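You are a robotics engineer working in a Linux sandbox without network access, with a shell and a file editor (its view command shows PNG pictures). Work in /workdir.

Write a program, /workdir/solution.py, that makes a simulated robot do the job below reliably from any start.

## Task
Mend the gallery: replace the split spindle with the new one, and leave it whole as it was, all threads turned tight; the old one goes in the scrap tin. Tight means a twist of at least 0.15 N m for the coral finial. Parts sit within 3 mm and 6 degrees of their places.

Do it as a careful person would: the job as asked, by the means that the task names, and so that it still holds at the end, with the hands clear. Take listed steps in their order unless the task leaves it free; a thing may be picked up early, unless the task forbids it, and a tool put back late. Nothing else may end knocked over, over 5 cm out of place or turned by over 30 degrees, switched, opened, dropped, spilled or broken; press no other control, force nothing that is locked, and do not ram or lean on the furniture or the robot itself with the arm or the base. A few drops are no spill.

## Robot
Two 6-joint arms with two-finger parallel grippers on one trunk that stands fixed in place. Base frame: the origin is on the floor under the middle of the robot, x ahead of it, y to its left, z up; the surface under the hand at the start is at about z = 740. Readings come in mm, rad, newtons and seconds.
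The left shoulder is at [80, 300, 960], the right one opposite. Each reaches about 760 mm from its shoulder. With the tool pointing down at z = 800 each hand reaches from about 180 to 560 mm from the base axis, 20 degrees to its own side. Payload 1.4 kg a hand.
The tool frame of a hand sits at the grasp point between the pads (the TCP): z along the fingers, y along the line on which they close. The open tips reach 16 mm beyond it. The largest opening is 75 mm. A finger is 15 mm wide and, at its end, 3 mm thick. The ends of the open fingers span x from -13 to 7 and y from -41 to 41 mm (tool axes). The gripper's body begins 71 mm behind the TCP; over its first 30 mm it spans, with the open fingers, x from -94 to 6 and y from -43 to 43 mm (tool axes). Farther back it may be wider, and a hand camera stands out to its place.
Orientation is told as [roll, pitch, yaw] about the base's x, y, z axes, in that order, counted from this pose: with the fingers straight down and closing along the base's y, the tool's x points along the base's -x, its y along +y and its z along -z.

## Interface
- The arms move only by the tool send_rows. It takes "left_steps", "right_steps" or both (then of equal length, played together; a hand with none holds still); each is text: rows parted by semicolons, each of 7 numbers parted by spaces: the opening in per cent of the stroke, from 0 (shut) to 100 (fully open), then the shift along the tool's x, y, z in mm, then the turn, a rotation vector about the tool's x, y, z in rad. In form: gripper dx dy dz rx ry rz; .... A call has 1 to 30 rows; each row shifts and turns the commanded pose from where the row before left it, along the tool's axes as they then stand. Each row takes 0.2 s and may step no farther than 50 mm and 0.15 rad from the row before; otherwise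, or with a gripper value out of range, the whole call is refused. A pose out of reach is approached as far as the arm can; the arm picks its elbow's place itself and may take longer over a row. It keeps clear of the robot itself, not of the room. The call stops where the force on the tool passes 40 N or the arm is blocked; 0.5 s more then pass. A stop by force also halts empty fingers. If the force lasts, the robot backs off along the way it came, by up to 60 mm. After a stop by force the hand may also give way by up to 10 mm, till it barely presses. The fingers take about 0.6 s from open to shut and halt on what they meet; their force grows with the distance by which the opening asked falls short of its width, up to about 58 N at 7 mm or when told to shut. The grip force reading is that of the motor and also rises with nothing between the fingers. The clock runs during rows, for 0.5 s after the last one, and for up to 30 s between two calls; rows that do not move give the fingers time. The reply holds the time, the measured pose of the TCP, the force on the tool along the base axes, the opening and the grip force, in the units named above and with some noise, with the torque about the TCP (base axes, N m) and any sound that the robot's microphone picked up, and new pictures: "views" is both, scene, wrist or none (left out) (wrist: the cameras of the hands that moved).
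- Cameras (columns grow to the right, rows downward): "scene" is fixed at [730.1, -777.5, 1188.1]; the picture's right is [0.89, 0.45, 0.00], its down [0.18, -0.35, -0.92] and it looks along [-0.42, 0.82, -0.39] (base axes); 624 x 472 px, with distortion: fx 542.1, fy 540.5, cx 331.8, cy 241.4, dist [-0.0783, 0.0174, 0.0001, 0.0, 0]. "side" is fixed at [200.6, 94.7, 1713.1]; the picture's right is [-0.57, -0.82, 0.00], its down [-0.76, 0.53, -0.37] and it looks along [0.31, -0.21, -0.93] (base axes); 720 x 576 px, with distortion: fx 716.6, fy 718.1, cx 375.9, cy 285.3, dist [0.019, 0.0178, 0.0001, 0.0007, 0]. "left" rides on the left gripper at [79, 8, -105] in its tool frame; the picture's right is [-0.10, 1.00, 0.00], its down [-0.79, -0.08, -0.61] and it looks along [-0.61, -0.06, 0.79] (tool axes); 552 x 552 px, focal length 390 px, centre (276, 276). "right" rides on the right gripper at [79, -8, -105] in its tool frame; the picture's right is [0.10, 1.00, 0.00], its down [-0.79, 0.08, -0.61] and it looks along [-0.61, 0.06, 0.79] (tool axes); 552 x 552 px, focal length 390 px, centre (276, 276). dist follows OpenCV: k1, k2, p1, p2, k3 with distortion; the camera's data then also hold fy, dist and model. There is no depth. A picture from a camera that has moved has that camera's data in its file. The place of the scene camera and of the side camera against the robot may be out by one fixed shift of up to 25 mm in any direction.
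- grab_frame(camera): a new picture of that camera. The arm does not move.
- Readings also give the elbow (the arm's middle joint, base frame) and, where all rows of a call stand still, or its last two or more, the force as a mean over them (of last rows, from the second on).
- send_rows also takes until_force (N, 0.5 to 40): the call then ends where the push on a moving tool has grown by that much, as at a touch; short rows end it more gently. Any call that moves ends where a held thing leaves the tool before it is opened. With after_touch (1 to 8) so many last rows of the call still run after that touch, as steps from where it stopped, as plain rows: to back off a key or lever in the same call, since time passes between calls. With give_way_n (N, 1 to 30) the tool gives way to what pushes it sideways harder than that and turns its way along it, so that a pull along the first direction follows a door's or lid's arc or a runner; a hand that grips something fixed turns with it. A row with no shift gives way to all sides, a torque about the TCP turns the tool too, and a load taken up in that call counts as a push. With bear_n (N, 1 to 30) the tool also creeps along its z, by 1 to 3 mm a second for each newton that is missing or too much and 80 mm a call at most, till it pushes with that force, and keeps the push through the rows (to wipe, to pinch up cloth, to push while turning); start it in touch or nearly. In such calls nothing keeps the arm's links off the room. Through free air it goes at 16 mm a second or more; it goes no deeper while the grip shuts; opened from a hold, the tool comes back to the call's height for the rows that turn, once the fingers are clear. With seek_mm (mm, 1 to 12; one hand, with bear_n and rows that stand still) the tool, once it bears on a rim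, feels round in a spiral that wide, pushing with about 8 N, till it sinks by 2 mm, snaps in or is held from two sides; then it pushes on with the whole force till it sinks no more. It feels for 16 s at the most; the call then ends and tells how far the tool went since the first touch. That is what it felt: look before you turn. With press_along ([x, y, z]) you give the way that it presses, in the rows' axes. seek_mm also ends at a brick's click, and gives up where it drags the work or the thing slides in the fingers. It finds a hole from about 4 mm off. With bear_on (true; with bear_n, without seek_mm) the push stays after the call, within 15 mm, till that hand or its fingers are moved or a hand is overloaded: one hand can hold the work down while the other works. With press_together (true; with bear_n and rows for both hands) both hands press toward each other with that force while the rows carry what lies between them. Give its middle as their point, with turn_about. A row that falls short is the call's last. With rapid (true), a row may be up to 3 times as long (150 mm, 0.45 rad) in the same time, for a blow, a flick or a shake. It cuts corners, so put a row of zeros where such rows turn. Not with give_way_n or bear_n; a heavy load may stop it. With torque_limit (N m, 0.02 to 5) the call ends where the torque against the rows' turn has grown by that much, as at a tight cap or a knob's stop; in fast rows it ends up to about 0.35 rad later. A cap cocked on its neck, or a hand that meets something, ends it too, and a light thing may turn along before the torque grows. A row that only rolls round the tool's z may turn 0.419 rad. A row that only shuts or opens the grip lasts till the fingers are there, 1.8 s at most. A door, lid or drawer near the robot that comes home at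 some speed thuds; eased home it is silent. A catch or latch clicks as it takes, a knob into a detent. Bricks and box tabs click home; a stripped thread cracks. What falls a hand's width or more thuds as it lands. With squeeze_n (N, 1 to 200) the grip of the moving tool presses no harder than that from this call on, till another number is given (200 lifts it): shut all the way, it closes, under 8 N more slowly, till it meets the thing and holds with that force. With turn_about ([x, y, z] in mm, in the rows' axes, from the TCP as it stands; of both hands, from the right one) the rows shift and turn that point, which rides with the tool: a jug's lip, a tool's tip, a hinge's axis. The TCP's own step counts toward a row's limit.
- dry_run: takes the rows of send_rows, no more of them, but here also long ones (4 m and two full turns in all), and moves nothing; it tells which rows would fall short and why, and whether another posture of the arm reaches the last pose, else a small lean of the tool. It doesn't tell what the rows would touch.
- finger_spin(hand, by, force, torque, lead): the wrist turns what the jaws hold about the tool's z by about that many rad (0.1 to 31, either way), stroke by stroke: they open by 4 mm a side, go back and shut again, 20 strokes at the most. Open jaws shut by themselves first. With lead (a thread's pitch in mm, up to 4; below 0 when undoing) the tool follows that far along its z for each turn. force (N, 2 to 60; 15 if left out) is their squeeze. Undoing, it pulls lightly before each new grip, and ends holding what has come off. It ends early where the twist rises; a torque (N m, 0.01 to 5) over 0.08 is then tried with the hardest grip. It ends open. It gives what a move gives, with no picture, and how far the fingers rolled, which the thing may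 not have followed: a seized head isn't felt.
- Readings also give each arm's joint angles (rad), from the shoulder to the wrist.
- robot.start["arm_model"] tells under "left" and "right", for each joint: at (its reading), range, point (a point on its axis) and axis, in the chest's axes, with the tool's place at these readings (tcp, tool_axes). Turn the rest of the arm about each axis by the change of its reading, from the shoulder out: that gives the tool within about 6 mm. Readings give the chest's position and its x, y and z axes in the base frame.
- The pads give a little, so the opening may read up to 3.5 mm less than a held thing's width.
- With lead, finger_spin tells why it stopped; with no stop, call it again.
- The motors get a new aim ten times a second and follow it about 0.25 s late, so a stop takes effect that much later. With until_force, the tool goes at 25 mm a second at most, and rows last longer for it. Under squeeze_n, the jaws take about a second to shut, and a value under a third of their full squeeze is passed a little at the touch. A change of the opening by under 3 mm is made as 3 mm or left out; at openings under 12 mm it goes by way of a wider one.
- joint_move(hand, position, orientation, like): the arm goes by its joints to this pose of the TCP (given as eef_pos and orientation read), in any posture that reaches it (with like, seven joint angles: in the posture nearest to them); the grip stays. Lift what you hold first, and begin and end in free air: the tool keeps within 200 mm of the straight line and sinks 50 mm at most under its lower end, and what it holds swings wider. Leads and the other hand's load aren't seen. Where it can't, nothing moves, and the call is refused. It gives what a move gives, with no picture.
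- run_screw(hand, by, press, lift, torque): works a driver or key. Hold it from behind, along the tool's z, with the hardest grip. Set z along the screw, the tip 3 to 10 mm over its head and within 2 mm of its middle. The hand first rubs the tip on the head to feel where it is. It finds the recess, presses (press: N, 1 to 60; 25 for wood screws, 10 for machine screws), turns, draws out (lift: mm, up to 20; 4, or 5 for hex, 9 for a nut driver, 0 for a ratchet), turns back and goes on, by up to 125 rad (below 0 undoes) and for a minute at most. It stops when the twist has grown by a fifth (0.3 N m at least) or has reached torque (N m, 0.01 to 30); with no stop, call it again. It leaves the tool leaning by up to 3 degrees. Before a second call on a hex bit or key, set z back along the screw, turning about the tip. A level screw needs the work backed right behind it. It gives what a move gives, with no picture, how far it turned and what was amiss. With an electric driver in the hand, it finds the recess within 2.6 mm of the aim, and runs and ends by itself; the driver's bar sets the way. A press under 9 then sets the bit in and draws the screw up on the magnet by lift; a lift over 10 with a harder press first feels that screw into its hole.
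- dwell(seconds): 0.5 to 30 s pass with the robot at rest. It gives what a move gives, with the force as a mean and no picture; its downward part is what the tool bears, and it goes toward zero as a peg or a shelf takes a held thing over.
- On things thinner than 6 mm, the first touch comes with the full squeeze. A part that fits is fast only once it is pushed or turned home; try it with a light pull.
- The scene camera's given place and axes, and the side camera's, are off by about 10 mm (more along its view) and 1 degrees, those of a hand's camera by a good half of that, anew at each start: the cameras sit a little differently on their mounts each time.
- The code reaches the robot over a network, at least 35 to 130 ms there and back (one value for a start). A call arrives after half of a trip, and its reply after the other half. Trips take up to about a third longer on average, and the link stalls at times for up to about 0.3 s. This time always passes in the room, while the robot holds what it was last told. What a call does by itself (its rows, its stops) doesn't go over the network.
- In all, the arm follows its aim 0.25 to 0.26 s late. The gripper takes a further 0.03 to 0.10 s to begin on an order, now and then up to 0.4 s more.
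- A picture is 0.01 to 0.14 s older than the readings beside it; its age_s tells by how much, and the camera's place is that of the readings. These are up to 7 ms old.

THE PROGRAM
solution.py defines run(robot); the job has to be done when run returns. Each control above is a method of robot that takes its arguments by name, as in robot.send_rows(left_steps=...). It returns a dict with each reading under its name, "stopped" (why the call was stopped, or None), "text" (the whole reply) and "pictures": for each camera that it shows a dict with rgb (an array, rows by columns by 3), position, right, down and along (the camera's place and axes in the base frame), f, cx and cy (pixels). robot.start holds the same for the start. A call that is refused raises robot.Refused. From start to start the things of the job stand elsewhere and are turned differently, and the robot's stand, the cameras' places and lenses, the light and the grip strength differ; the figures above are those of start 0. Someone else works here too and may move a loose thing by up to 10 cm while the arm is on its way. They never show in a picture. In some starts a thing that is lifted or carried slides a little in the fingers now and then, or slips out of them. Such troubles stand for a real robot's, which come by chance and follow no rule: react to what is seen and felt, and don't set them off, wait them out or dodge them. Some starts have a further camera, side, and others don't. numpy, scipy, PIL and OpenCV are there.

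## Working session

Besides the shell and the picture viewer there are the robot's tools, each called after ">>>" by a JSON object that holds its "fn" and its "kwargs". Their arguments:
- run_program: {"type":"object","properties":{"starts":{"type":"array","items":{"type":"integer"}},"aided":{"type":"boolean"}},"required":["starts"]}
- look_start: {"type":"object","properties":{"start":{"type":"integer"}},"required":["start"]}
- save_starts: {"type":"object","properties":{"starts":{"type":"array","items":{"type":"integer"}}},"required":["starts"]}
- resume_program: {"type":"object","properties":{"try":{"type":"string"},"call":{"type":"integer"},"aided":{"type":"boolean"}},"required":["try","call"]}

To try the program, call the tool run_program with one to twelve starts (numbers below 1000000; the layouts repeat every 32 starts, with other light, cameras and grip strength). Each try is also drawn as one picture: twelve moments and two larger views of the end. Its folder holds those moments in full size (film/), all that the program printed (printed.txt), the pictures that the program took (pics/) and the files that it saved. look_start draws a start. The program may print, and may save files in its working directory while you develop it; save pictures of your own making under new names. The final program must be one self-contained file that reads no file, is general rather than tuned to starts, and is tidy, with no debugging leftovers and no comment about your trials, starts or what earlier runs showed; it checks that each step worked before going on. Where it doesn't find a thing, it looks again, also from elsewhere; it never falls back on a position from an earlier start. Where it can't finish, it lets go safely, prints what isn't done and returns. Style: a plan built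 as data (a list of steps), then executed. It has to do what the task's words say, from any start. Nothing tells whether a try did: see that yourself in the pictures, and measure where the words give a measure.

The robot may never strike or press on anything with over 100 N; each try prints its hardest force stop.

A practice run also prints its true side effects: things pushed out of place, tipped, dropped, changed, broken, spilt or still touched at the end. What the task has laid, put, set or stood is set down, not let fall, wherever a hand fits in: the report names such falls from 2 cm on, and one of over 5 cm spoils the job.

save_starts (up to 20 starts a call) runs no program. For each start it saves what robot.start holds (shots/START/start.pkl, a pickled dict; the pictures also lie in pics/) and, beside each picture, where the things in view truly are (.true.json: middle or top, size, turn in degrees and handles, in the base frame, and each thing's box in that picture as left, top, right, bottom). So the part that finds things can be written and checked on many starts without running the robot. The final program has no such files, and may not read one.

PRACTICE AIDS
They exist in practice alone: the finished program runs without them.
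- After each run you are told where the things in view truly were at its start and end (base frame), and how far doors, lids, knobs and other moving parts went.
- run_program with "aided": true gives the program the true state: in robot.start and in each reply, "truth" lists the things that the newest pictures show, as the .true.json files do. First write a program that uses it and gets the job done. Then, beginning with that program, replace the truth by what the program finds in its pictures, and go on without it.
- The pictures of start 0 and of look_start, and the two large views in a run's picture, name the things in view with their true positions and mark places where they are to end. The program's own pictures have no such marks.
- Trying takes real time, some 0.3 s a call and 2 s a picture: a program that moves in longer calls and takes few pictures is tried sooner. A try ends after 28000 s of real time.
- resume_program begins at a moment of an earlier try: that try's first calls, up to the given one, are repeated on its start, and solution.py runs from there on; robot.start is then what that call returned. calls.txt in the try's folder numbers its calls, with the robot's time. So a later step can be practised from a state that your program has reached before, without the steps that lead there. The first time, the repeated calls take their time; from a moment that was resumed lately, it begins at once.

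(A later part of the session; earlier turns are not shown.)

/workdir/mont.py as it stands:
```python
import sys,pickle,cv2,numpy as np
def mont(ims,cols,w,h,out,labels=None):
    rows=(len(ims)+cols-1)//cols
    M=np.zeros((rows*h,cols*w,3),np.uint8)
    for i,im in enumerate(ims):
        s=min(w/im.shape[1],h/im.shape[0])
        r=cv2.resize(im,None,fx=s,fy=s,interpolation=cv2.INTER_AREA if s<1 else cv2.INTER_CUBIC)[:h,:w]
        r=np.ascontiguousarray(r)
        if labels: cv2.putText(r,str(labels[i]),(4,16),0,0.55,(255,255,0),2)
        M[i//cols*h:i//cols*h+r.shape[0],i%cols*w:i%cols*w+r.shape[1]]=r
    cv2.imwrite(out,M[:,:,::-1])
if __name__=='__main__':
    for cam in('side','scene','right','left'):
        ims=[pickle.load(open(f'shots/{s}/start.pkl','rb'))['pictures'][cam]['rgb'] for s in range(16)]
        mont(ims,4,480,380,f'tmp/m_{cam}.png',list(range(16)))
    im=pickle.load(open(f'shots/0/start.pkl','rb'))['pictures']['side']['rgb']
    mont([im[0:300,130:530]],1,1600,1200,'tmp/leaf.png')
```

View /workdir/tmp/leaf.png

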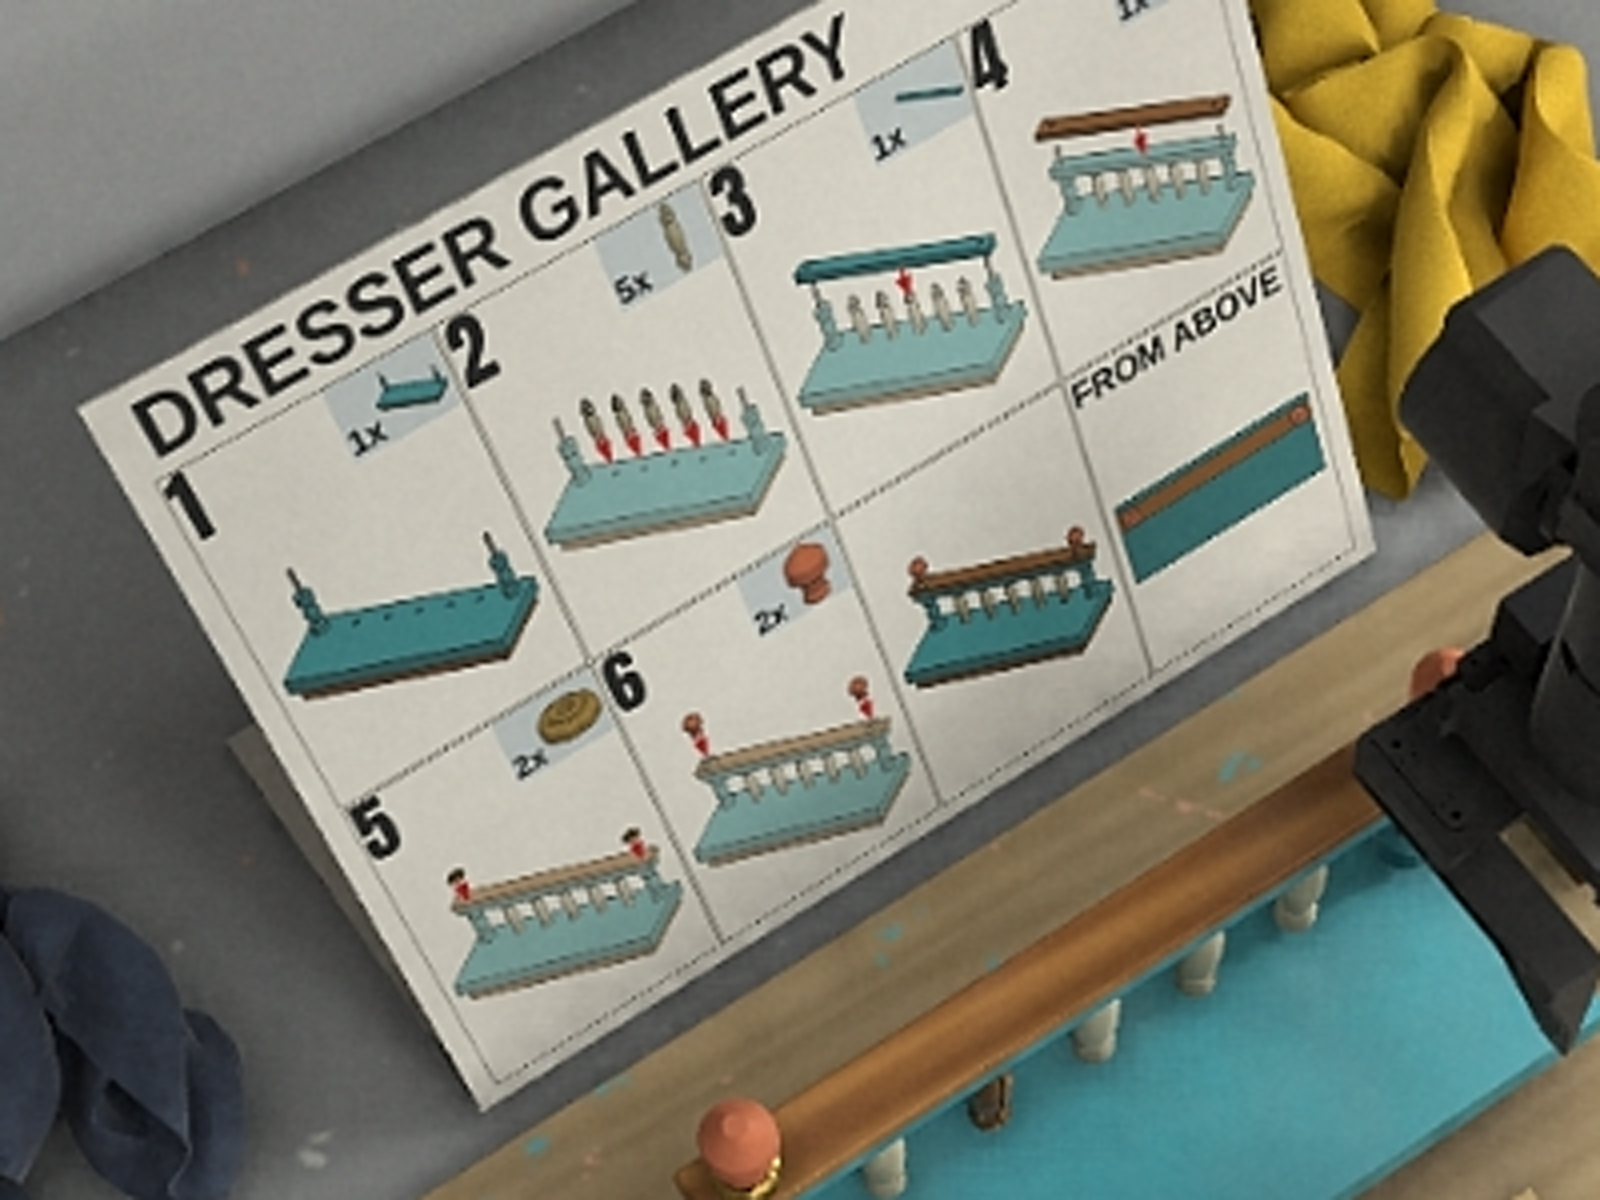

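View /workdir/tmp/m_side.png

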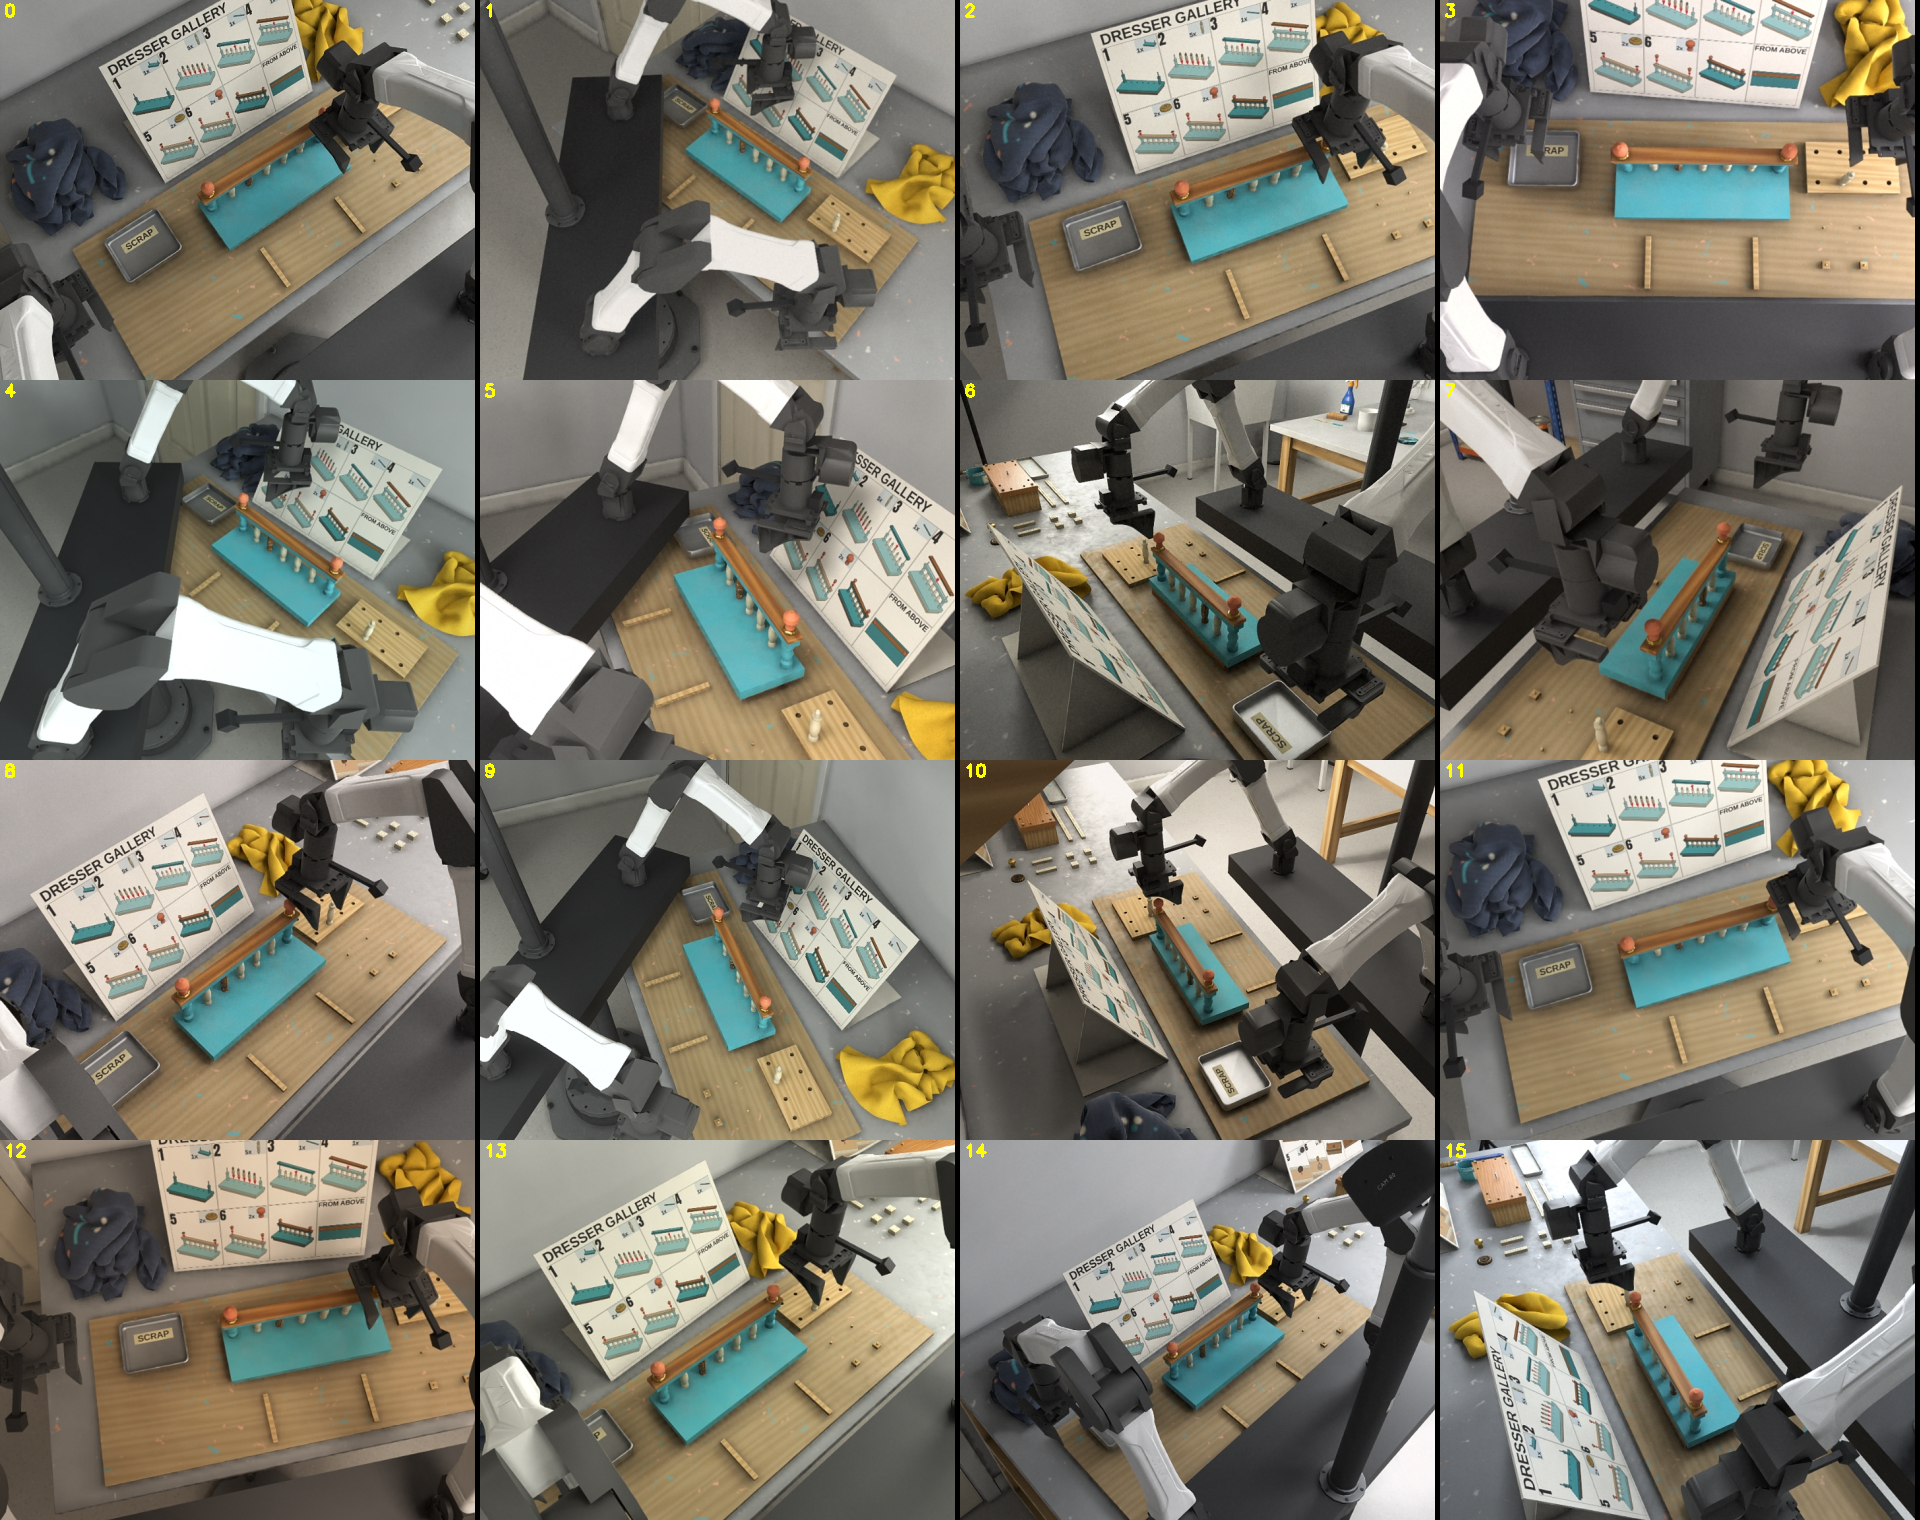

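View /workdir/tmp/m_scene.png

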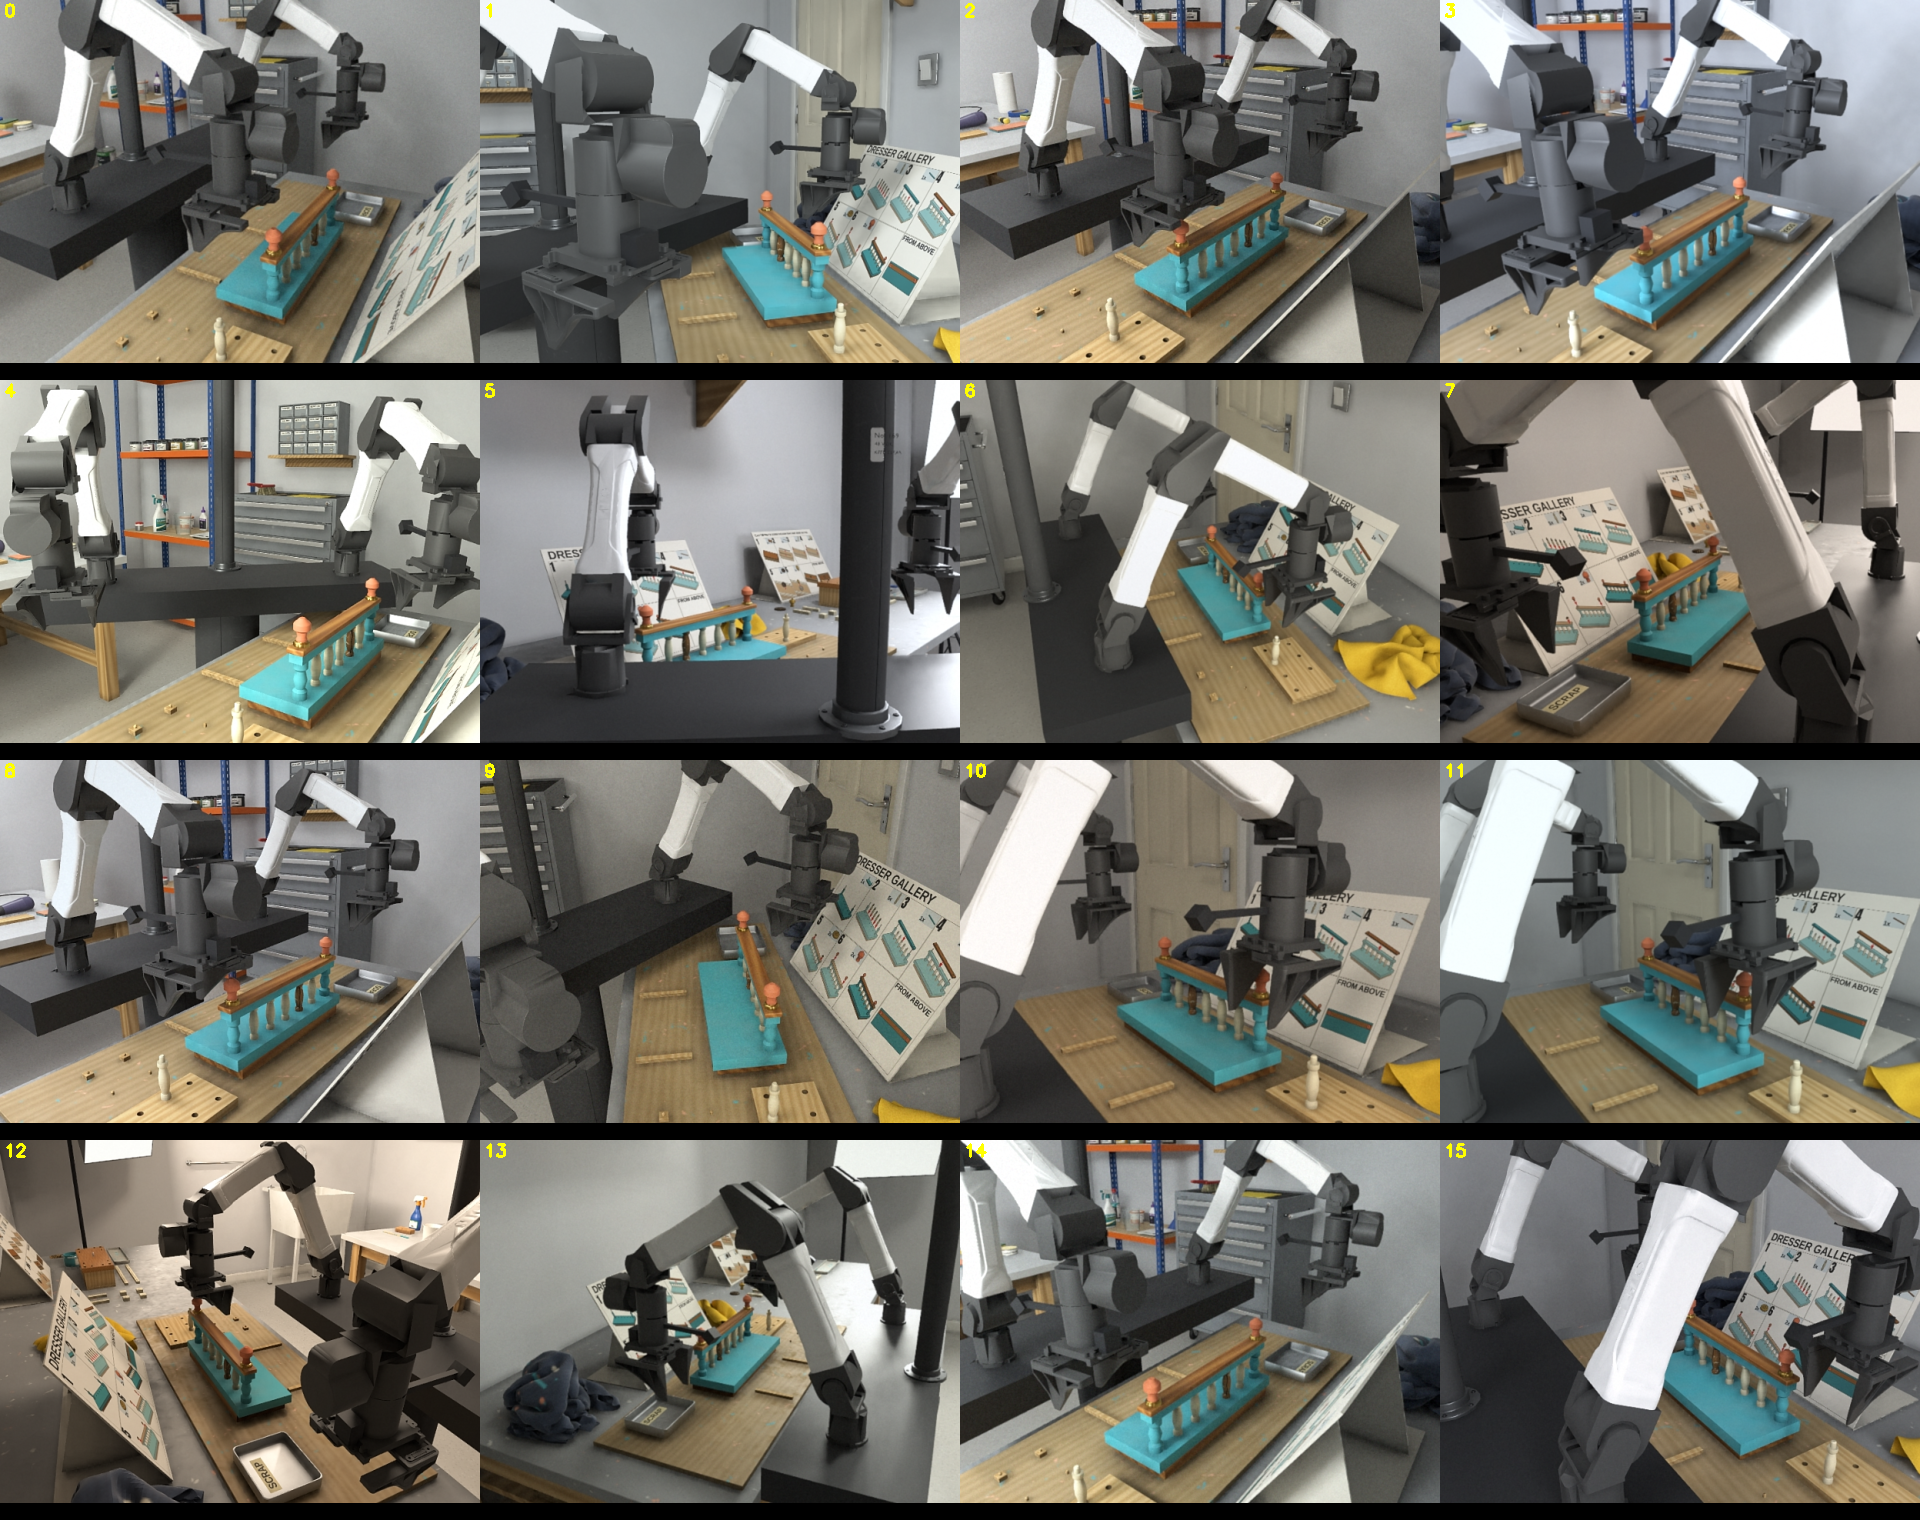

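```bash
cd /workdir; mkdir -p dev; cat > dev/kin.py <<'E'
import numpy as np
from scipy.spatial.transform import Rotation as Rot
DOWN=np.diag([-1.,1.,-1.])
def rv(v): return Rot.from_rotvec(v).as_matrix()
def logr(R): return Rot.from_matrix(R).as_rotvec()
def T(R=np.eye(3),p=(0,0,0)):
    M=np.eye(4);M[:3,:3]=R;M[:3,3]=p;return M
def inv(M): return T(M[:3,:3].T,-M[:3,:3].T@M[:3,3])
def tool(p,yaw=0,tilt=0,roll=0):
    return T(rv([0,0,np.radians(yaw)])@rv([0,-np.radians(tilt),0])@rv([np.radians(roll),0,0])@DOWN,p)
def read(r,h):
    return T(Rot.from_euler('xyz',r[h+'_orientation']).as_matrix()@DOWN,r[h+'_eef_pos'])
class Kin:
    def __init__(s,start,h):
        m=start['arm_model'][h]; k=[0,1,3,4,5,6]
        c=np.array(start['chest position'])
        s.at=np.array(m['at'])[k]; s.rng=np.array(m['range'])[k]
        s.pt=np.array(m['point'])[k]+c; s.ax=np.array(m['axis'])[k]; s.ax/=np.linalg.norm(s.ax,axis=1)[:,None]
        s.home=T(Rot.from_matrix(np.array(m['tool_axes']).T).as_matrix(),np.array(m['tcp'])+c)
    def fk(s,q,jac=False):
        M=np.eye(4);A=[];P=[]
        Rs=Rot.from_rotvec(s.ax*(q-s.at)[:,None]).as_matrix()
        for i in range(6):
            A.append(M[:3,:3]@s.ax[i]);P.append(M[:3,:3]@s.pt[i]+M[:3,3])
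            M=M@T(Rs[i],s.pt[i]-Rs[i]@s.pt[i])
        M=M@s.home
        if not jac: return M
        A=np.array(A);P=np.array(P)
        return M,np.vstack([np.cross(A,M[:3,3]-P).T,A.T]),P
    def ik(s,G,q=None):
        q=(s.at if q is None else q).copy()
        W=np.array([1,1,1,200,200,200.])
        for it in range(60):
            M,J,_=s.fk(q,True)
            e=np.r_[G[:3,3]-M[:3,3],logr(G[:3,:3]@M[:3,:3].T)]*W
            if np.abs(e).max()<0.02: break
            J=J*W[:,None]
            d=np.linalg.solve(J.T@J+25*np.eye(6),J.T@e)
            q=np.clip(q+d*min(1,0.4/np.abs(d).max()),s.rng[:,0],s.rng[:,1])
        return q,np.linalg.norm(e)
E
cat > dev/t1.py <<'E'
import pickle,sys
sys.path.insert(0,'dev')
from kin import *
np.set_printoptions(precision=2,suppress=True)
st=pickle.load(open('shots/3/start.pkl','rb'))
k=Kin(st,'right')
for z in (780,860,900,930,980):
  for tilt in (-20,0,10,20,30,45,60):
    ok=[r for r in range(100,760,10) if k.ik(tool([60+r,-300,z],0,tilt))[1]<0.5]
    print(z,tilt,ok[0] if ok else None,ok[-1] if ok else None, k.ik(tool([60+ok[-1],-300,z],0,tilt))[0] if ok else '')
E
python3 dev/t1.py
```

```text
780 -20 100 400 [-0.    1.3   0.67  1.52  1.57  0.  ]
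780 0 100 480 [-0.    1.27  0.61  1.26  1.57  0.  ]
780 10 100 530 [-0.    1.4   0.34  1.23  1.57  0.  ]
780 20 120 570 [-0.    1.34  0.47  0.98  1.57  0.  ]
780 30 180 610 [-0.    1.33  0.54  0.75  1.57  0.  ]
780 45 250 670 [-0.    1.4   0.51  0.45  1.57  0.  ]
780 60 290 720 [-0.    1.53  0.41  0.15  1.57  0.  ]
860 -20 100 360 [-0.    0.95  1.03  1.51  1.57  0.  ]
860 0 100 470 [-0.    1.19  0.44  1.5   1.57  0.  ]
860 10 100 510 [-0.    1.17  0.49  1.32  1.57  0.  ]
860 20 100 550 [-0.    1.13  0.57  1.09  1.57  0.  ]
860 30 100 600 [-0.    1.24  0.4   0.98  1.57  0.  ]
860 45 130 660 [-0.    1.24  0.52  0.6   1.57  0.  ]
860 60 270 710 [-0.    1.27  0.61  0.21  1.57  0.  ]
900 -20 100 330 [-0.    0.77  1.19  1.53  1.57  0.  ]
900 0 100 450 [-0.    1.02  0.62  1.5   1.57  0.  ]
900 10 100 500 [-0.    1.16  0.33  1.47  1.57  0.  ]
900 20 100 540 [-0.    1.09  0.49  1.21  1.57  0.  ]
900 30 100 590 [-0.    1.24  0.24  1.14  1.57  0.  ]
900 45 110 650 [-0.    1.15  0.53  0.68  1.57  0.  ]
900 60 180 710 [-0.    1.27  0.45  0.37  1.57  0.  ]
930 -20 100 290 [-0.    0.58  1.39  1.52  1.57  0.  ]
930 0 100 430 [-0.    0.89  0.74  1.51  1.57  0.  ]
930 10 100 480 [-0.    0.97  0.58  1.42  1.57  0.  ]
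930 20 100 530 [-0.    1.07  0.41  1.32  1.57  0.  ]
930 30 100 570 [-0.    1.    0.58  1.04  1.57  0.  ]
930 45 100 640 [-0.    1.09  0.53  0.74  1.57  0.  ]
930 60 170 700 [-0.    1.17  0.55  0.38  1.57  0.  ]
980 -20 None None 
980 0 100 380 [-0.    0.63  0.99  1.52  1.57  0.  ]
980 10 100 450 [-0.    0.83  0.64  1.5   1.57  0.  ]
980 20 100 500 [-0.    0.89  0.53  1.37  1.57  0.  ]
980 30 100 550 [-0.    0.95  0.46  1.2   1.57  0.  ]
980 45 100 620 [-0.    0.99  0.51  0.85  1.57  0.  ]
980 60 130 690 [-0.    1.17  0.33  0.59  1.57  0.  ]
```

```bash
cd /workdir; cat > dev/probe.py <<'E'
import sys,pickle,os,time
from kin import *
np.set_printoptions(precision=2,suppress=True,linewidth=200)
LOG=[]
class Arm:
    def __init__(s,robot,h):
        s.r=robot;s.h=h;s.cmd=read(robot.start,h);s.g=100;s.last=robot.start
    def rows(s,poses):
        out=[];cur=s.cmd
        for P in poses:
            D=inv(cur)@P
            out.append(' '.join([f'{s.g:.1f}']+[f'{x:.3f}' for x in D[:3,3]]+[f'{x:.5f}' for x in logr(D[:3,:3])]));cur=P
        return ';'.join(out)
    def path(s,G,step=30,ang=.12):
        d=G[:3,3]-s.cmd[:3,3];w=logr(G[:3,:3]@s.cmd[:3,:3].T)
        n=max(1,int(np.ceil(max(np.linalg.norm(d)/step,np.linalg.norm(w)/ang))))
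        return [T(rv(w*i/n)@s.cmd[:3,:3],s.cmd[:3,3]+d*i/n) for i in range(1,n+1)]
    def play(s,P,tag='',**k):
        for i in range(0,len(P),30):
            c=P[i:i+30]
            kk=dict(k)
            if i+30<len(P): kk.pop('views',None)
            r=s.r.send_rows(**{s.h+'_steps':s.rows(c)},**kk);s.cmd=c[-1]
        s.note(r,tag);return r
    def note(s,r,tag):
        s.last=r;M=read(r,s.h)
        print(len(LOG),tag,f"t={r['time']:.1f}",'cmd',s.cmd[:3,3],'err',M[:3,3]-s.cmd[:3,3],np.degrees(logr(M[:3,:3]@s.cmd[:3,:3].T)),'F',r[s.h+'_contact_force'],r[s.h+'_ft_torque'],'op',r[s.h+'_opening'],r[s.h+'_gripper_force'],r['stopped'] or '')
        LOG.append(dict(tag=tag,h=s.h,cmd=s.cmd.copy(),r=r))
    def go(s,G,tag='',step=30,ang=.12,still=0,**k):
        P=s.path(G,step,ang);return s.play(P+[G]*still,tag,**k)
    def by(s,d,tag='',**k):
        G=s.cmd.copy();G[:3,3]+=d;return s.go(G,tag,**k)
def save(n='log.pkl'): pickle.dump(LOG,open(n,'wb'))
E
cat > solution.py <<'E'
import sys
sys.path.insert(0,'/workdir/dev')
from probe import *
def run(robot):
    print(os.getcwd(),[x for x in dir(robot) if x[0]!='_'])
    a=Arm(robot,'right')
    r=a.by([0,0,60],'up');print(r['text']);print({k:v for k,v in r.items() if k not in('text','pictures')})
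    print(robot.dry_run(right_steps='100 0 0 0 0 0 0;100 -300 0 0 0 0 0'))
    a.by([0,0,0],'still');a.by([0,0,0],'still')
    a.go(tool([380,-290,900],0,0),'view',views='wrist')
    a.go(tool([330,-290,830],0,0),'view',views='wrist')
    a.go(tool([260,-290,800],0,0),'view',views='wrist')
    a.go(tool([330,-290,900],0,25),'mv')
    for ax in range(3):
        for sgn in (1,-1):
            for i in range(8):
                a.by(np.eye(3)[ax]*sgn*1.5,f'step{ax}{sgn}')
    a.go(tool([370,-165,960],20,25),'view',views='wrist')
    a.go(tool([395,-155,945],20,10),'view',views='wrist')
    for g in (60,33,15,0,100):
        a.g=g;a.by([0,0,0],'grip',still=3,views='wrist')
    a.go(tool([300,-190,900],20,45),'view',views='wrist')
    a.go(tool([320,-50,930],0,10),'view',views='wrist')
    a.go(tool([320,-50,1020],20,10),'view',views='wrist')
    save()
E
```

```text
(no output)
```

>>> {"fn": "run_program", "kwargs": {"starts": [3], "aided": true}}

```text
start 3: the program ran to its end; ended at 58 s after 66 calls; force stops 0; side effects: none; picture: runs/003_start3/film.png
truly, at the start (base frame, mm): spindle middle [408.0, 80.0, 822.0], turned -90.0 degrees; spindle middle [388.0, -275.0, 796.0], turned -90.0 degrees; spindle middle [408.0, -10.0, 822.0], turned -90.0 degrees; spindle middle [408.0, -55.0, 822.0], turned -90.0 degrees; spindle middle [408.0, -100.0, 822.0], turned -90.0 degrees; gallery rail middle [408.0, -10.0, 859.0], turned -90.0 degrees; oak capping strip middle [408.0, -10.0, 870.0], turned -90.0 degrees; brass collar middle [408.0, 130.0, 878.0], turned -90.0 degrees; brass collar middle [408.0, -150.0, 878.0], turned -90.0 degrees; coral finial middle [408.0, 130.0, 899.0], turned -90.0 degrees; coral finial middle [408.0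, -150.0, 899.0], turned -90.0 degrees; split spindle middle [408.0, 35.0, 822.0], turned -90.0 degrees; scrap tray top [428.0, 290.0, 756.0], turned -90.0 degrees; scrap tin middle [428.0, 290.0, 764.0], turned -90.0 degrees; paint-spattered t-shirt middle [675.0, 364.0, 780.0], its own corners (two of the hem, then the upper outer ends) [[557.0, 373.0, 742.0], [686.0, 383.0, 741.0], [573.0, 258.0, 741.0], [602.0, 433.0, 741.0]], the middle of its top edge [808.0, 338.0, 746.0], 13% lying open; repair work board middle [343.0, -10.0, 753.0], turned -90.0 degrees
truly, at the end (base frame, mm): spindle middle [408.0, 80.0, 822.0], turned -90.0 degrees; spindle middle [388.0, -275.0, 796.0], turned -90.0 degrees; spindle middle [408.0, -10.0, 822.0], turned -90.0 degrees; spindle middle [408.0, -55.0, 822.0], turned -90.0 degrees; spindle middle [408.0, -100.0, 822.0], turned -90.0 degrees; gallery rail middle [408.0, -10.0, 859.0], turned -90.0 degrees; oak capping strip middle [408.0, -10.0, 870.0], turned -90.0 degrees; brass collar middle [408.0, 130.0, 878.0], turned -90.0 degrees; brass collar middle [408.0, -150.0, 878.0], turned -90.0 degrees; coral finial middle [408.0, 130.0, 899.0], turned -90.0 degrees; coral finial middle [408.0, -150.0, 899.0], turned -90.0 degrees; split spindle middle [408.0, 35.0, 822.0], turned -90.0 degrees; scrap tray top [428.0, 290.0, 756.0], turned -90.0 degrees; scrap tin middle [428.0, 290.0, 764.0], turned -90.0 degrees; dresser gallery middle [373.0, -10.0, 822.0], turned -90.0 degrees; repair work board middle [343.0, -10.0, 753.0], turned -90.0 degrees
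 0.  -2.4] [-0.21  0.31 -0.1 ] F [-0.8, 0.1, -0.1] [-0.01, -0.02, 0.0] op 75.1 0.0 
47 step2-1 t=37.5 cmd [ 330.  -290.   910.5] err [-0.6  0.2 -0.9] [-0.21  0.31 -0.1 ] F [-0.4, -0.3, -0.2] [-0.03, -0.05, -0.01] op 75.1 0.1 
48 step2-1 t=38.2 cmd [ 330. -290.  909.] err [-0.3 -0.3  0.5] [-0.1   0.13 -0.05] F [0.7, 1.0, 1.3] [-0.03, 0.03, -0.04] op 75.1 0.0 
49 step2-1 t=39.0 cmd [ 330.  -290.   907.5] err [0.1 0.  1.6] [-0.1   0.02 -0.05] F [0.3, 0.9, 0.2] [-0.02, 0.0, -0.01] op 75.1 0.0 
50 step2-1 t=39.7 cmd [ 330. -290.  906.] err [ 0.5 -0.1  2.7] [-0.1  -0.21 -0.05] F [-0.3, -0.4, 0.9] [-0.01, 0.01, -0.03] op 75.1 0.1 
51 step2-1 t=40.4 cmd [ 330.  -290.   904.5] err [ 0.5 -0.1  2.4] [-0.1  -0.21 -0.05] F [0.0, -0.1, 0.9] [0.0, 0.03, -0.02] op 75.1 0.1 
52 step2-1 t=41.2 cmd [ 330. -290.  903.] err [ 0.4 -0.1  2.3] [-0.1  -0.21 -0.05] F [0.0, -0.1, 0.1] [-0.01, 0.01, -0.02] op 75.1 0.0 
53 step2-1 t=41.9 cmd [ 330.  -290.   901.5] err [0.6 0.5 2.1] [-0.21 -0.21  0.02] F [0.3, 0.1, 0.9] [-0.02, 0.05, 0.03] op 75.1 0.1 
54 step2-1 t=42.6 cmd [ 330. -290.  900.] err [0.6 0.2 2.7] [-0.1  -0.21 -0.05] F [0.8, -0.6, -0.2] [-0.02, 0.03, -0.03] op 75.1 0.0 
55 view t=44.2 cmd [ 370. -165.  960.] err [-0.8  0.   0.5] [ 0.28 -0.   -0.05] F [-1.8, -0.3, -1.4] [0.01, -0.05, 0.01] op 75.1 0.2 
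56 view t=45.3 cmd [ 395. -155.  945.] err [-1.9  1.   0.2] [-0.14 -0.26 -0.1 ] F [-1.2, 0.0, -0.2] [-0.03, -0.02, -0.01] op 75.1 0.0 
57 grip t=46.9 cmd [ 395. -155.  945.] err [-0.8  1.6  0.6] [-0.08 -0.12  0.09] F [-0.6, -0.8, -0.4] [-0.02, -0.03, -0.02] op 44.9 0.1 
58 grip t=48.4 cmd [ 395. -155.  945.] err [-1.   1.9  0.6] [-0.18 -0.16  0.07] F [-0.8, -0.3, -0.7] [-0.02, 0.01, 0.01] op 25.2 0.1 
59 grip t=50.0 cmd [ 395. -155.  945.] err [-0.8  1.6  0.6] [-0.18 -0.16  0.07] F [0.0, -0.4, -0.1] [0.03, 0.03, 0.02] op 10.9 0.0 
60 grip t=51.5 cmd [ 395. -155.  945.] err [-1.   1.9  0.6] [-0.18 -0.16  0.07] F [-1.0, 0.3, 0.1] [-0.01, 0.01, 0.01] op 0.0 44.6 
61 grip t=53.3 cmd [ 395. -155.  945.] err [-0.9  1.8  0.6] [-0.18 -0.16  0.07] F [0.4, -0.1, 0.3] [-0.01, -0.01, 0.0] op 75.1 0.1 
62 view t=55.1 cmd [ 300. -190.  900.] err [3.7 0.7 4.2] [0.6  0.   0.68] F [1.0, -0.2, 0.6] [-0.02, 0.03, 0.02] op 75.1 0.0 
63 view t=56.9 cmd [320. -50. 930.] err [ 0.5 -4.3  0.4] [-0.39 -0.03  0.04] F [-1.3, -1.1, -1.2] [-0.06, 0.01, 0.01] op 75.1 0.0 
64 view t=58.0 cmd [ 320.  -50. 1020.] err [ 1.5 -1.8  1.9] [-0.2  -0.28 -0.17] F [-0.6, -1.4, -1.8] [0.01, -0.02, -0.06] op 75.1 0.0
```

```bash
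cd /workdir; ls runs/003_start3 runs/003_start3/pics; cut -c1-900 runs/003_start3/printed.txt | head -32 | cut -c1-700;  sed -n 33,72p runs/003_start3/printed.txt | cut -c1-100; head -5 runs/003_start3/calls.txt
```

```text
runs/003_start3:
calls.txt
film
film.png
log.pkl
pics
printed.txt
solution.py

runs/003_start3/pics:
000_left.json
000_left.png
000_right.json
000_right.png
000_scene.json
000_scene.png
000_side.json
000_side.png
005_right.json
005_right.png
006_right.json
006_right.png
007_right.json
007_right.png
065_right.json
065_right.png
066_right.json
066_right.png
067_right.json
067_right.png
068_right.json
068_right.png
070_right.json
070_right.png
071_right.json
071_right.png
072_right.json
072_right.png
073_right.json
073_right.png
075_right.json
075_right.png
076_right.json
076_right.png
/workdir/runs/003_start3 ['Refused', 'start']
0 up t=1.0 cmd [ 396.5 -300.   946.3] err [-0.1  0.1 -4.3] [-0.    0.52 -0.  ] F [-2.5, -0.2, -0.8] [-0.01, -0.02, 0.02] op 75.1 0.1 
time: 1.0
left_eef_pos: [398.1, 301.9, 888.1]
left_orientation: [0.002, -0.004, 0.0]
left_contact_force: [0.1, 0.8, 0.2]
left_ft_torque: [0.03, -0.01, 0.02]
left_opening: 75.1
left_gripper_force: 0.0
left_joint angles: [-0.003, 0.464, 0.0, 1.618, 1.056, 1.573, -0.003]
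left_elbow: [197.9, 300.9, 1196.0]
right_eef_pos: [396.4, -299.9, 942.0]
right_orientation: [-0.005, 0.014, 0.005]
right_contact_force: [-2.5, -0.2, -0.8]
right_ft_torque: [-0.01, -0.02, 0.02]
right_opening: 75.1
right_gripper_force: 0.1
right_joint angles: [0.003, 0.438, 0.0, 1.442, 1.276, 1.576, -0.003]
right_elbow: [192.2, -299.8, 1199.0]
right joints allow a turn about the tool's z of: [2.094, -2.094]
chest position: [0.0, 0.0, 960.0]
chest axes: [[1.0, 0.0, 0.0], [0.0, 1.0, 0.0], [0.0, 0.0, 1.0]]
{'stopped': None, 'time': 1.0, 'left_eef_pos': [398.1, 301.9, 888.1], 'left_orientation': [0.002, -0.004, 0.0], 'left_contact_force': [0.1, 0.8, 0.2], 'left_ft_torque': [0.03, -0.01, 0.02], 'left_opening': 75.1, 'left_gripper_force': 0.0, 'left_joint angles': [-0.003, 0.464, 0.0, 1.618, 1.056, 1.573, -0.003], 'left_elbow': [197.9, 300.9, 1196.0], 'right_eef_pos': [396.4, -299.9, 942.0], 'right_orientation': [-0.005, 0.014, 0.005], 'right_contact_force': [-2.5, -0.2, -0.8], 'right_ft_torque': [-0.01, -0.02, 0.02], 'right_opening': 75.1, 'right_gripper_force': 0.1, 'right_joint angles': [0.003, 0.438, 0.0, 1.442, 1.276, 1.576, -0.003], 'right_elbow': [192.2, -299.8, 1199.0], "right joints allo
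{'stopped': None, 'text': 'right hand would fall short: row 2 (row 2: joint 4 at its end (1 is at the shoulder); short by 215.0 mm and 0.0 rad; no clear posture reaches the last pose from here)', 'right hand would fall short': 'row 2 (row 2: joint 4 at its end (1 is at the shoulder); short by 215.0 mm and 0.0 rad; no clear posture reaches the last pose from here)', 'truth': [{'name': 'spindle', 'centre': [408.0, 80.0, 822.0], 'size': [15.0, 15.0, 80.0], 'yaw': -90.0, 'tilt': 0, 'foot_top_z': [782.0, 862.0]}, {'name': 'spindle', 'centre': [388.0, -275.0, 796.0], 'size': [15.0, 15.0, 80.0], 'yaw': -90.0, 'tilt': 0, 'foot_top_z': [756.0, 836.0]}, {'name': 'spindle', 'centre': [408.0, -10.0, 822
1 still t=1.8 cmd [ 396.5 -300.   946.3] err [-0.2  0.1 -4. ] [-0.    0.52 -0.  ] F [-0.9, -0.4, -0.5] [-0.01, -0.02, -0.01] op 75.1 0.1 
2 still t=2.5 cmd [ 396.5 -300.   946.3] err [-0.2  0.1 -4. ] [-0.    0.52 -0.  ] F [-0.7, -0.6, -1.3] [0.02, -0.01, 0.0] op 75.1 0.0 
3 view t=3.4 cmd [ 380. -290.  900.] err [ 1.5 -3.1 -0.5] [-0.23  0.11  0.29] F [0.3, -1.0, -0.2] [0.04, 0.04, 0.02] op 75.1 0.1 
4 view t=4.6 cmd [ 330. -290.  830.] err [-0.1  0.1  0. ] [-0.23 -0.    0.4 ] F [1.3, 0.4, -0.6] [0.0, 0.03, 0.04] op 75.1 0.0 
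5 view t=5.7 cmd [ 260. -290.  800.] err [ 0.7 -2.2  0.1] [-0.23 -0.12  0.29] F [1.3, 0.7, -0.8] [-0.01, 0.0, -0.01] op 75.1 0.1 
6 mv t=7.3 cmd [ 330. -290.  900.] err [-0.6  0.2 -2.4] [ 0.16  0.31 -0.04] F [0.4, -0.2, -1.1] [0.0, 0.0, 0.01] op 75.1 0.1 
7 step01 t=8.0 cmd [ 331.5 -290.   900. ] err [-0.1  0.8 -0.2] [ 0.16 -0.04  0.07] F [-0.4, -0.7, -0.8] [0.03, -0.01, 0.01] op 75.1 0.0 
8 step01 t=8.8 cmd [ 333. -290.  900.] err [-0.5  0.8  0.3] [0.16 0.13 0.07] F [-1.3, -0.3, -0.1] [0.02, -0.03, 0.03] op 75.1 0.1 
9 step01 t=9.5 cmd [ 334.5 -290.   900. ] err [-1.4  0.2 -0.5] [ 0.21  0.31 -0.02] F [-0.3, 0.6, -0.
10 step01 t=10.2 cmd [ 336. -290.  900.] err [-1.6  0.3 -0.1] [ 0.21  0.36 -0.02] F [-0.6, 0.5, -0.2
11 step01 t=11.0 cmd [ 337.5 -290.   900. ] err [-2.8  0.7 -1.5] [0.16 0.59 0.07] F [-1.4, 0.6, -1.3
12 step01 t=11.7 cmd [ 339. -290.  900.] err [-2.1 -0.1 -1.5] [ 0.21  0.59 -0.13] F [0.5, -0.4, -0.6
13 step01 t=12.4 cmd [ 340.5 -290.   900. ] err [-2.5  0.6 -1.2] [0.21 0.42 0.1 ] F [-0.9, 0.5, -0.6
14 step01 t=13.2 cmd [ 342. -290.  900.] err [-2.1  0.8 -0.7] [0.21 0.31 0.1 ] F [-2.1, -0.4, -1.1] 
15 step0-1 t=13.9 cmd [ 340.5 -290.   900. ] err [-0.7  0.7 -0.8] [ 0.21  0.31 -0.02] F [0.2, 0.3, -
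16 step0-1 t=14.7 cmd [ 339. -290.  900.] err [0.7 0.5 0.2] [ 0.16  0.19 -0.04] F [1.1, 0.0, -0.1] [
17 step0-1 t=15.4 cmd [ 337.5 -290.   900. ] err [1.5 0.4 0.4] [ 0.16  0.02 -0.04] F [0.3, -0.6, 0.2
18 step0-1 t=16.1 cmd [ 336. -290.  900.] err [2.4 0.4 0.6] [ 0.21 -0.1  -0.02] F [1.1, 0.6, 0.0] [0
19 step0-1 t=16.9 cmd [ 334.5 -290.   900. ] err [2.  0.4 0.1] [ 0.21 -0.1   0.1 ] F [0.4, -0.4, -0.
20 step0-1 t=17.6 cmd [ 333. -290.  900.] err [2.8 0.6 0.5] [ 0.21 -0.21  0.1 ] F [0.3, -0.7, -0.1] 
21 step0-1 t=18.3 cmd [ 331.5 -290.   900. ] err [ 2.5  0.6 -0.1] [ 0.21 -0.21  0.1 ] F [0.5, -0.2, 
22 step0-1 t=19.1 cmd [ 330. -290.  900.] err [ 2.3  0.5 -0.4] [ 0.21 -0.21  0.1 ] F [0.2, 0.3, -0.9
23 step11 t=19.8 cmd [ 330.  -288.5  900. ] err [ 1.9 -0.1 -0.1] [ 0.21 -0.21  0.1 ] F [1.1, -0.9, 0
24 step11 t=20.5 cmd [ 330. -287.  900.] err [1.8 0.2 0. ] [ 0.16 -0.21  0.13] F [-0.3, -1.1, 0.3] [
25 step11 t=21.3 cmd [ 330.  -285.5  900. ] err [ 1.6 -0.4 -0.1] [ 0.16 -0.21  0.13] F [0.1, -0.8, -
26 step11 t=22.0 cmd [ 330. -284.  900.] err [ 1.6 -0.3 -0.2] [ 0.16 -0.21  0.07] F [0.1, -0.3, -0.2
27 step11 t=22.8 cmd [ 330.  -282.5  900. ] err [ 1.6  0.8 -0.2] [ 0.16 -0.21  0.13] F [0.1, -0.3, 0
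28 step11 t=23.5 cmd [ 330. -281.  900.] err [1.  0.2 0.1] [ 0.16 -0.21  0.13] F [1.3, -0.7, 0.6] [-
29 step11 t=24.2 cmd [ 330.  -279.5  900. ] err [0.9 0.2 0. ] [ 0.16 -0.21  0.13] F [1.4, 0.6, -0.2]
30 step11 t=25.0 cmd [ 330. -278.  900.] err [ 0.8  0.2 -0.1] [ 0.16 -0.21  0.07] F [0.0, -0.5, -0.7
31 step1-1 t=25.7 cmd [ 330.  -279.5  900. ] err [1.  0.7 0.3] [ 0.26 -0.21  0.01] F [-0.6, 0.3, -0.
32 step1-1 t=26.4 cmd [ 330. -281.  900.] err [1.  1.8 0.2] [ 0.16 -0.21 -0.04] F [0.5, 0.3, -0.1] [
33 step1-1 t=27.2 cmd [ 330.  -282.5  900. ] err [1.4 1.2 0.2] [-0.   -0.21 -0.11] F [-0.5, 0.1, -0.
34 step1-1 t=27.9 cmd [ 330. -284.  900.] err [1.2 1.1 0. ] [-0.   -0.21 -0.11] F [-0.1, -0.2, -0.5]
35 step1-1 t=28.7 cmd [ 330.  -285.5  900. ] err [ 1.4  0.5 -0.1] [-0.1  -0.21 -0.16] F [0.1, 0.3, 0
36 step1-1 t=29.4 cmd [ 330. -287.  900.] err [1.4 0.8 0.2] [-0.1  -0.21 -0.16] F [1.2, 0.9, 0.3] [-
37 step1-1 t=30.1 cmd [ 330.  -288.5  900. ] err [1.6 0.4 0.1] [-0.1  -0.21 -0.16] F [0.5, 0.2, -0.1
38 step1-1 t=30.9 cmd [ 330. -290.  900.] err [1.7 0.6 0.3] [-0.1  -0.21 -0.16] F [0.9, 0.7, 0.2] [0
39 step21 t=31.6 cmd [ 330.  -290.   901.5] err [ 0.6  0.5 -0.6] [-0.1  -0.1  -0.16] F [0.3, 0.3, -0
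40 step21 t=32.3 cmd [ 330. -290.  903.] err [-0.7  0.6 -2.3] [-0.16  0.19 -0.07] F [0.0, 0.0, 0.1] 
41 step21 t=33.1 cmd [ 330.  -290.   904.5] err [-1.   0.2 -2.9] [-0.16  0.31 -0.07] F [-0.3, 0.0, -
42 step21 t=33.8 cmd [ 330. -290.  906.] err [-1.2  0.4 -2.9] [-0.16  0.19 -0.07] F [0.8, -0.9, -1.4
43 step21 t=34.5 cmd [ 330.  -290.   907.5] err [-1.4  0.5 -2.4] [-0.16  0.31 -0.07] F [0.8, -0.2, -
44 step21 t=35.3 cmd [ 330. -290.  909.] err [-0.8  0.1 -2.3] [-0.16  0.19 -0.07] F [-0.5, 0.3, -0.4
45 step21 t=36.0 cmd [ 330.  -290.   910.5] err [-1.3  0.  -2.2] [-0.1   0.31 -0.05] F [-0.2, 0.7, 0
46 step21 t=36.8 cmd [ 330. -290.  912.] err [-0.6  0.  -2.4] [-0.21  0.31 -0.1 ] F [-0.8, 0.1, -0.1
47 step2-1 t=37.5 cmd [ 330.  -290.   910.5] err [-0.6  0.2 -0.9] [-0.21  0.31 -0.1 ] F [-0.4, -0.3,
48 step2-1 t=38.2 cmd [ 330. -290.  909.] err [-0.3 -0.3  0.5] [-0.1   0.13 -0.05] F [0.7, 1.0, 1.3]
1 1.0 s send_rows
2 1.0 s dry_run
3 1.8 s send_rows
4 2.5 s send_rows
5 3.4 s send_rows
```

```bash
cd /workdir; cat > pm.py <<'E'
import sys,glob,cv2,os
from mont import mont
run=sys.argv[1]; fs=sorted(glob.glob(f'{run}/pics/*.png'))
cols=int(sys.argv[2]);w=int(sys.argv[3])
if len(sys.argv)>4:
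    idx=eval('list('+sys.argv[4]+')'); fs=[f for f in fs if int(os.path.basename(f).split('_')[0]) in idx]
mont([cv2.imread(f)[:,:,::-1] for f in fs],cols,w,w,'tmp/pm.png',[os.path.basename(f)[:-4] for f in fs])
E
python3 pm.py runs/003_start3 4 500 "range(1,100)"
```

```text
(no output)
```

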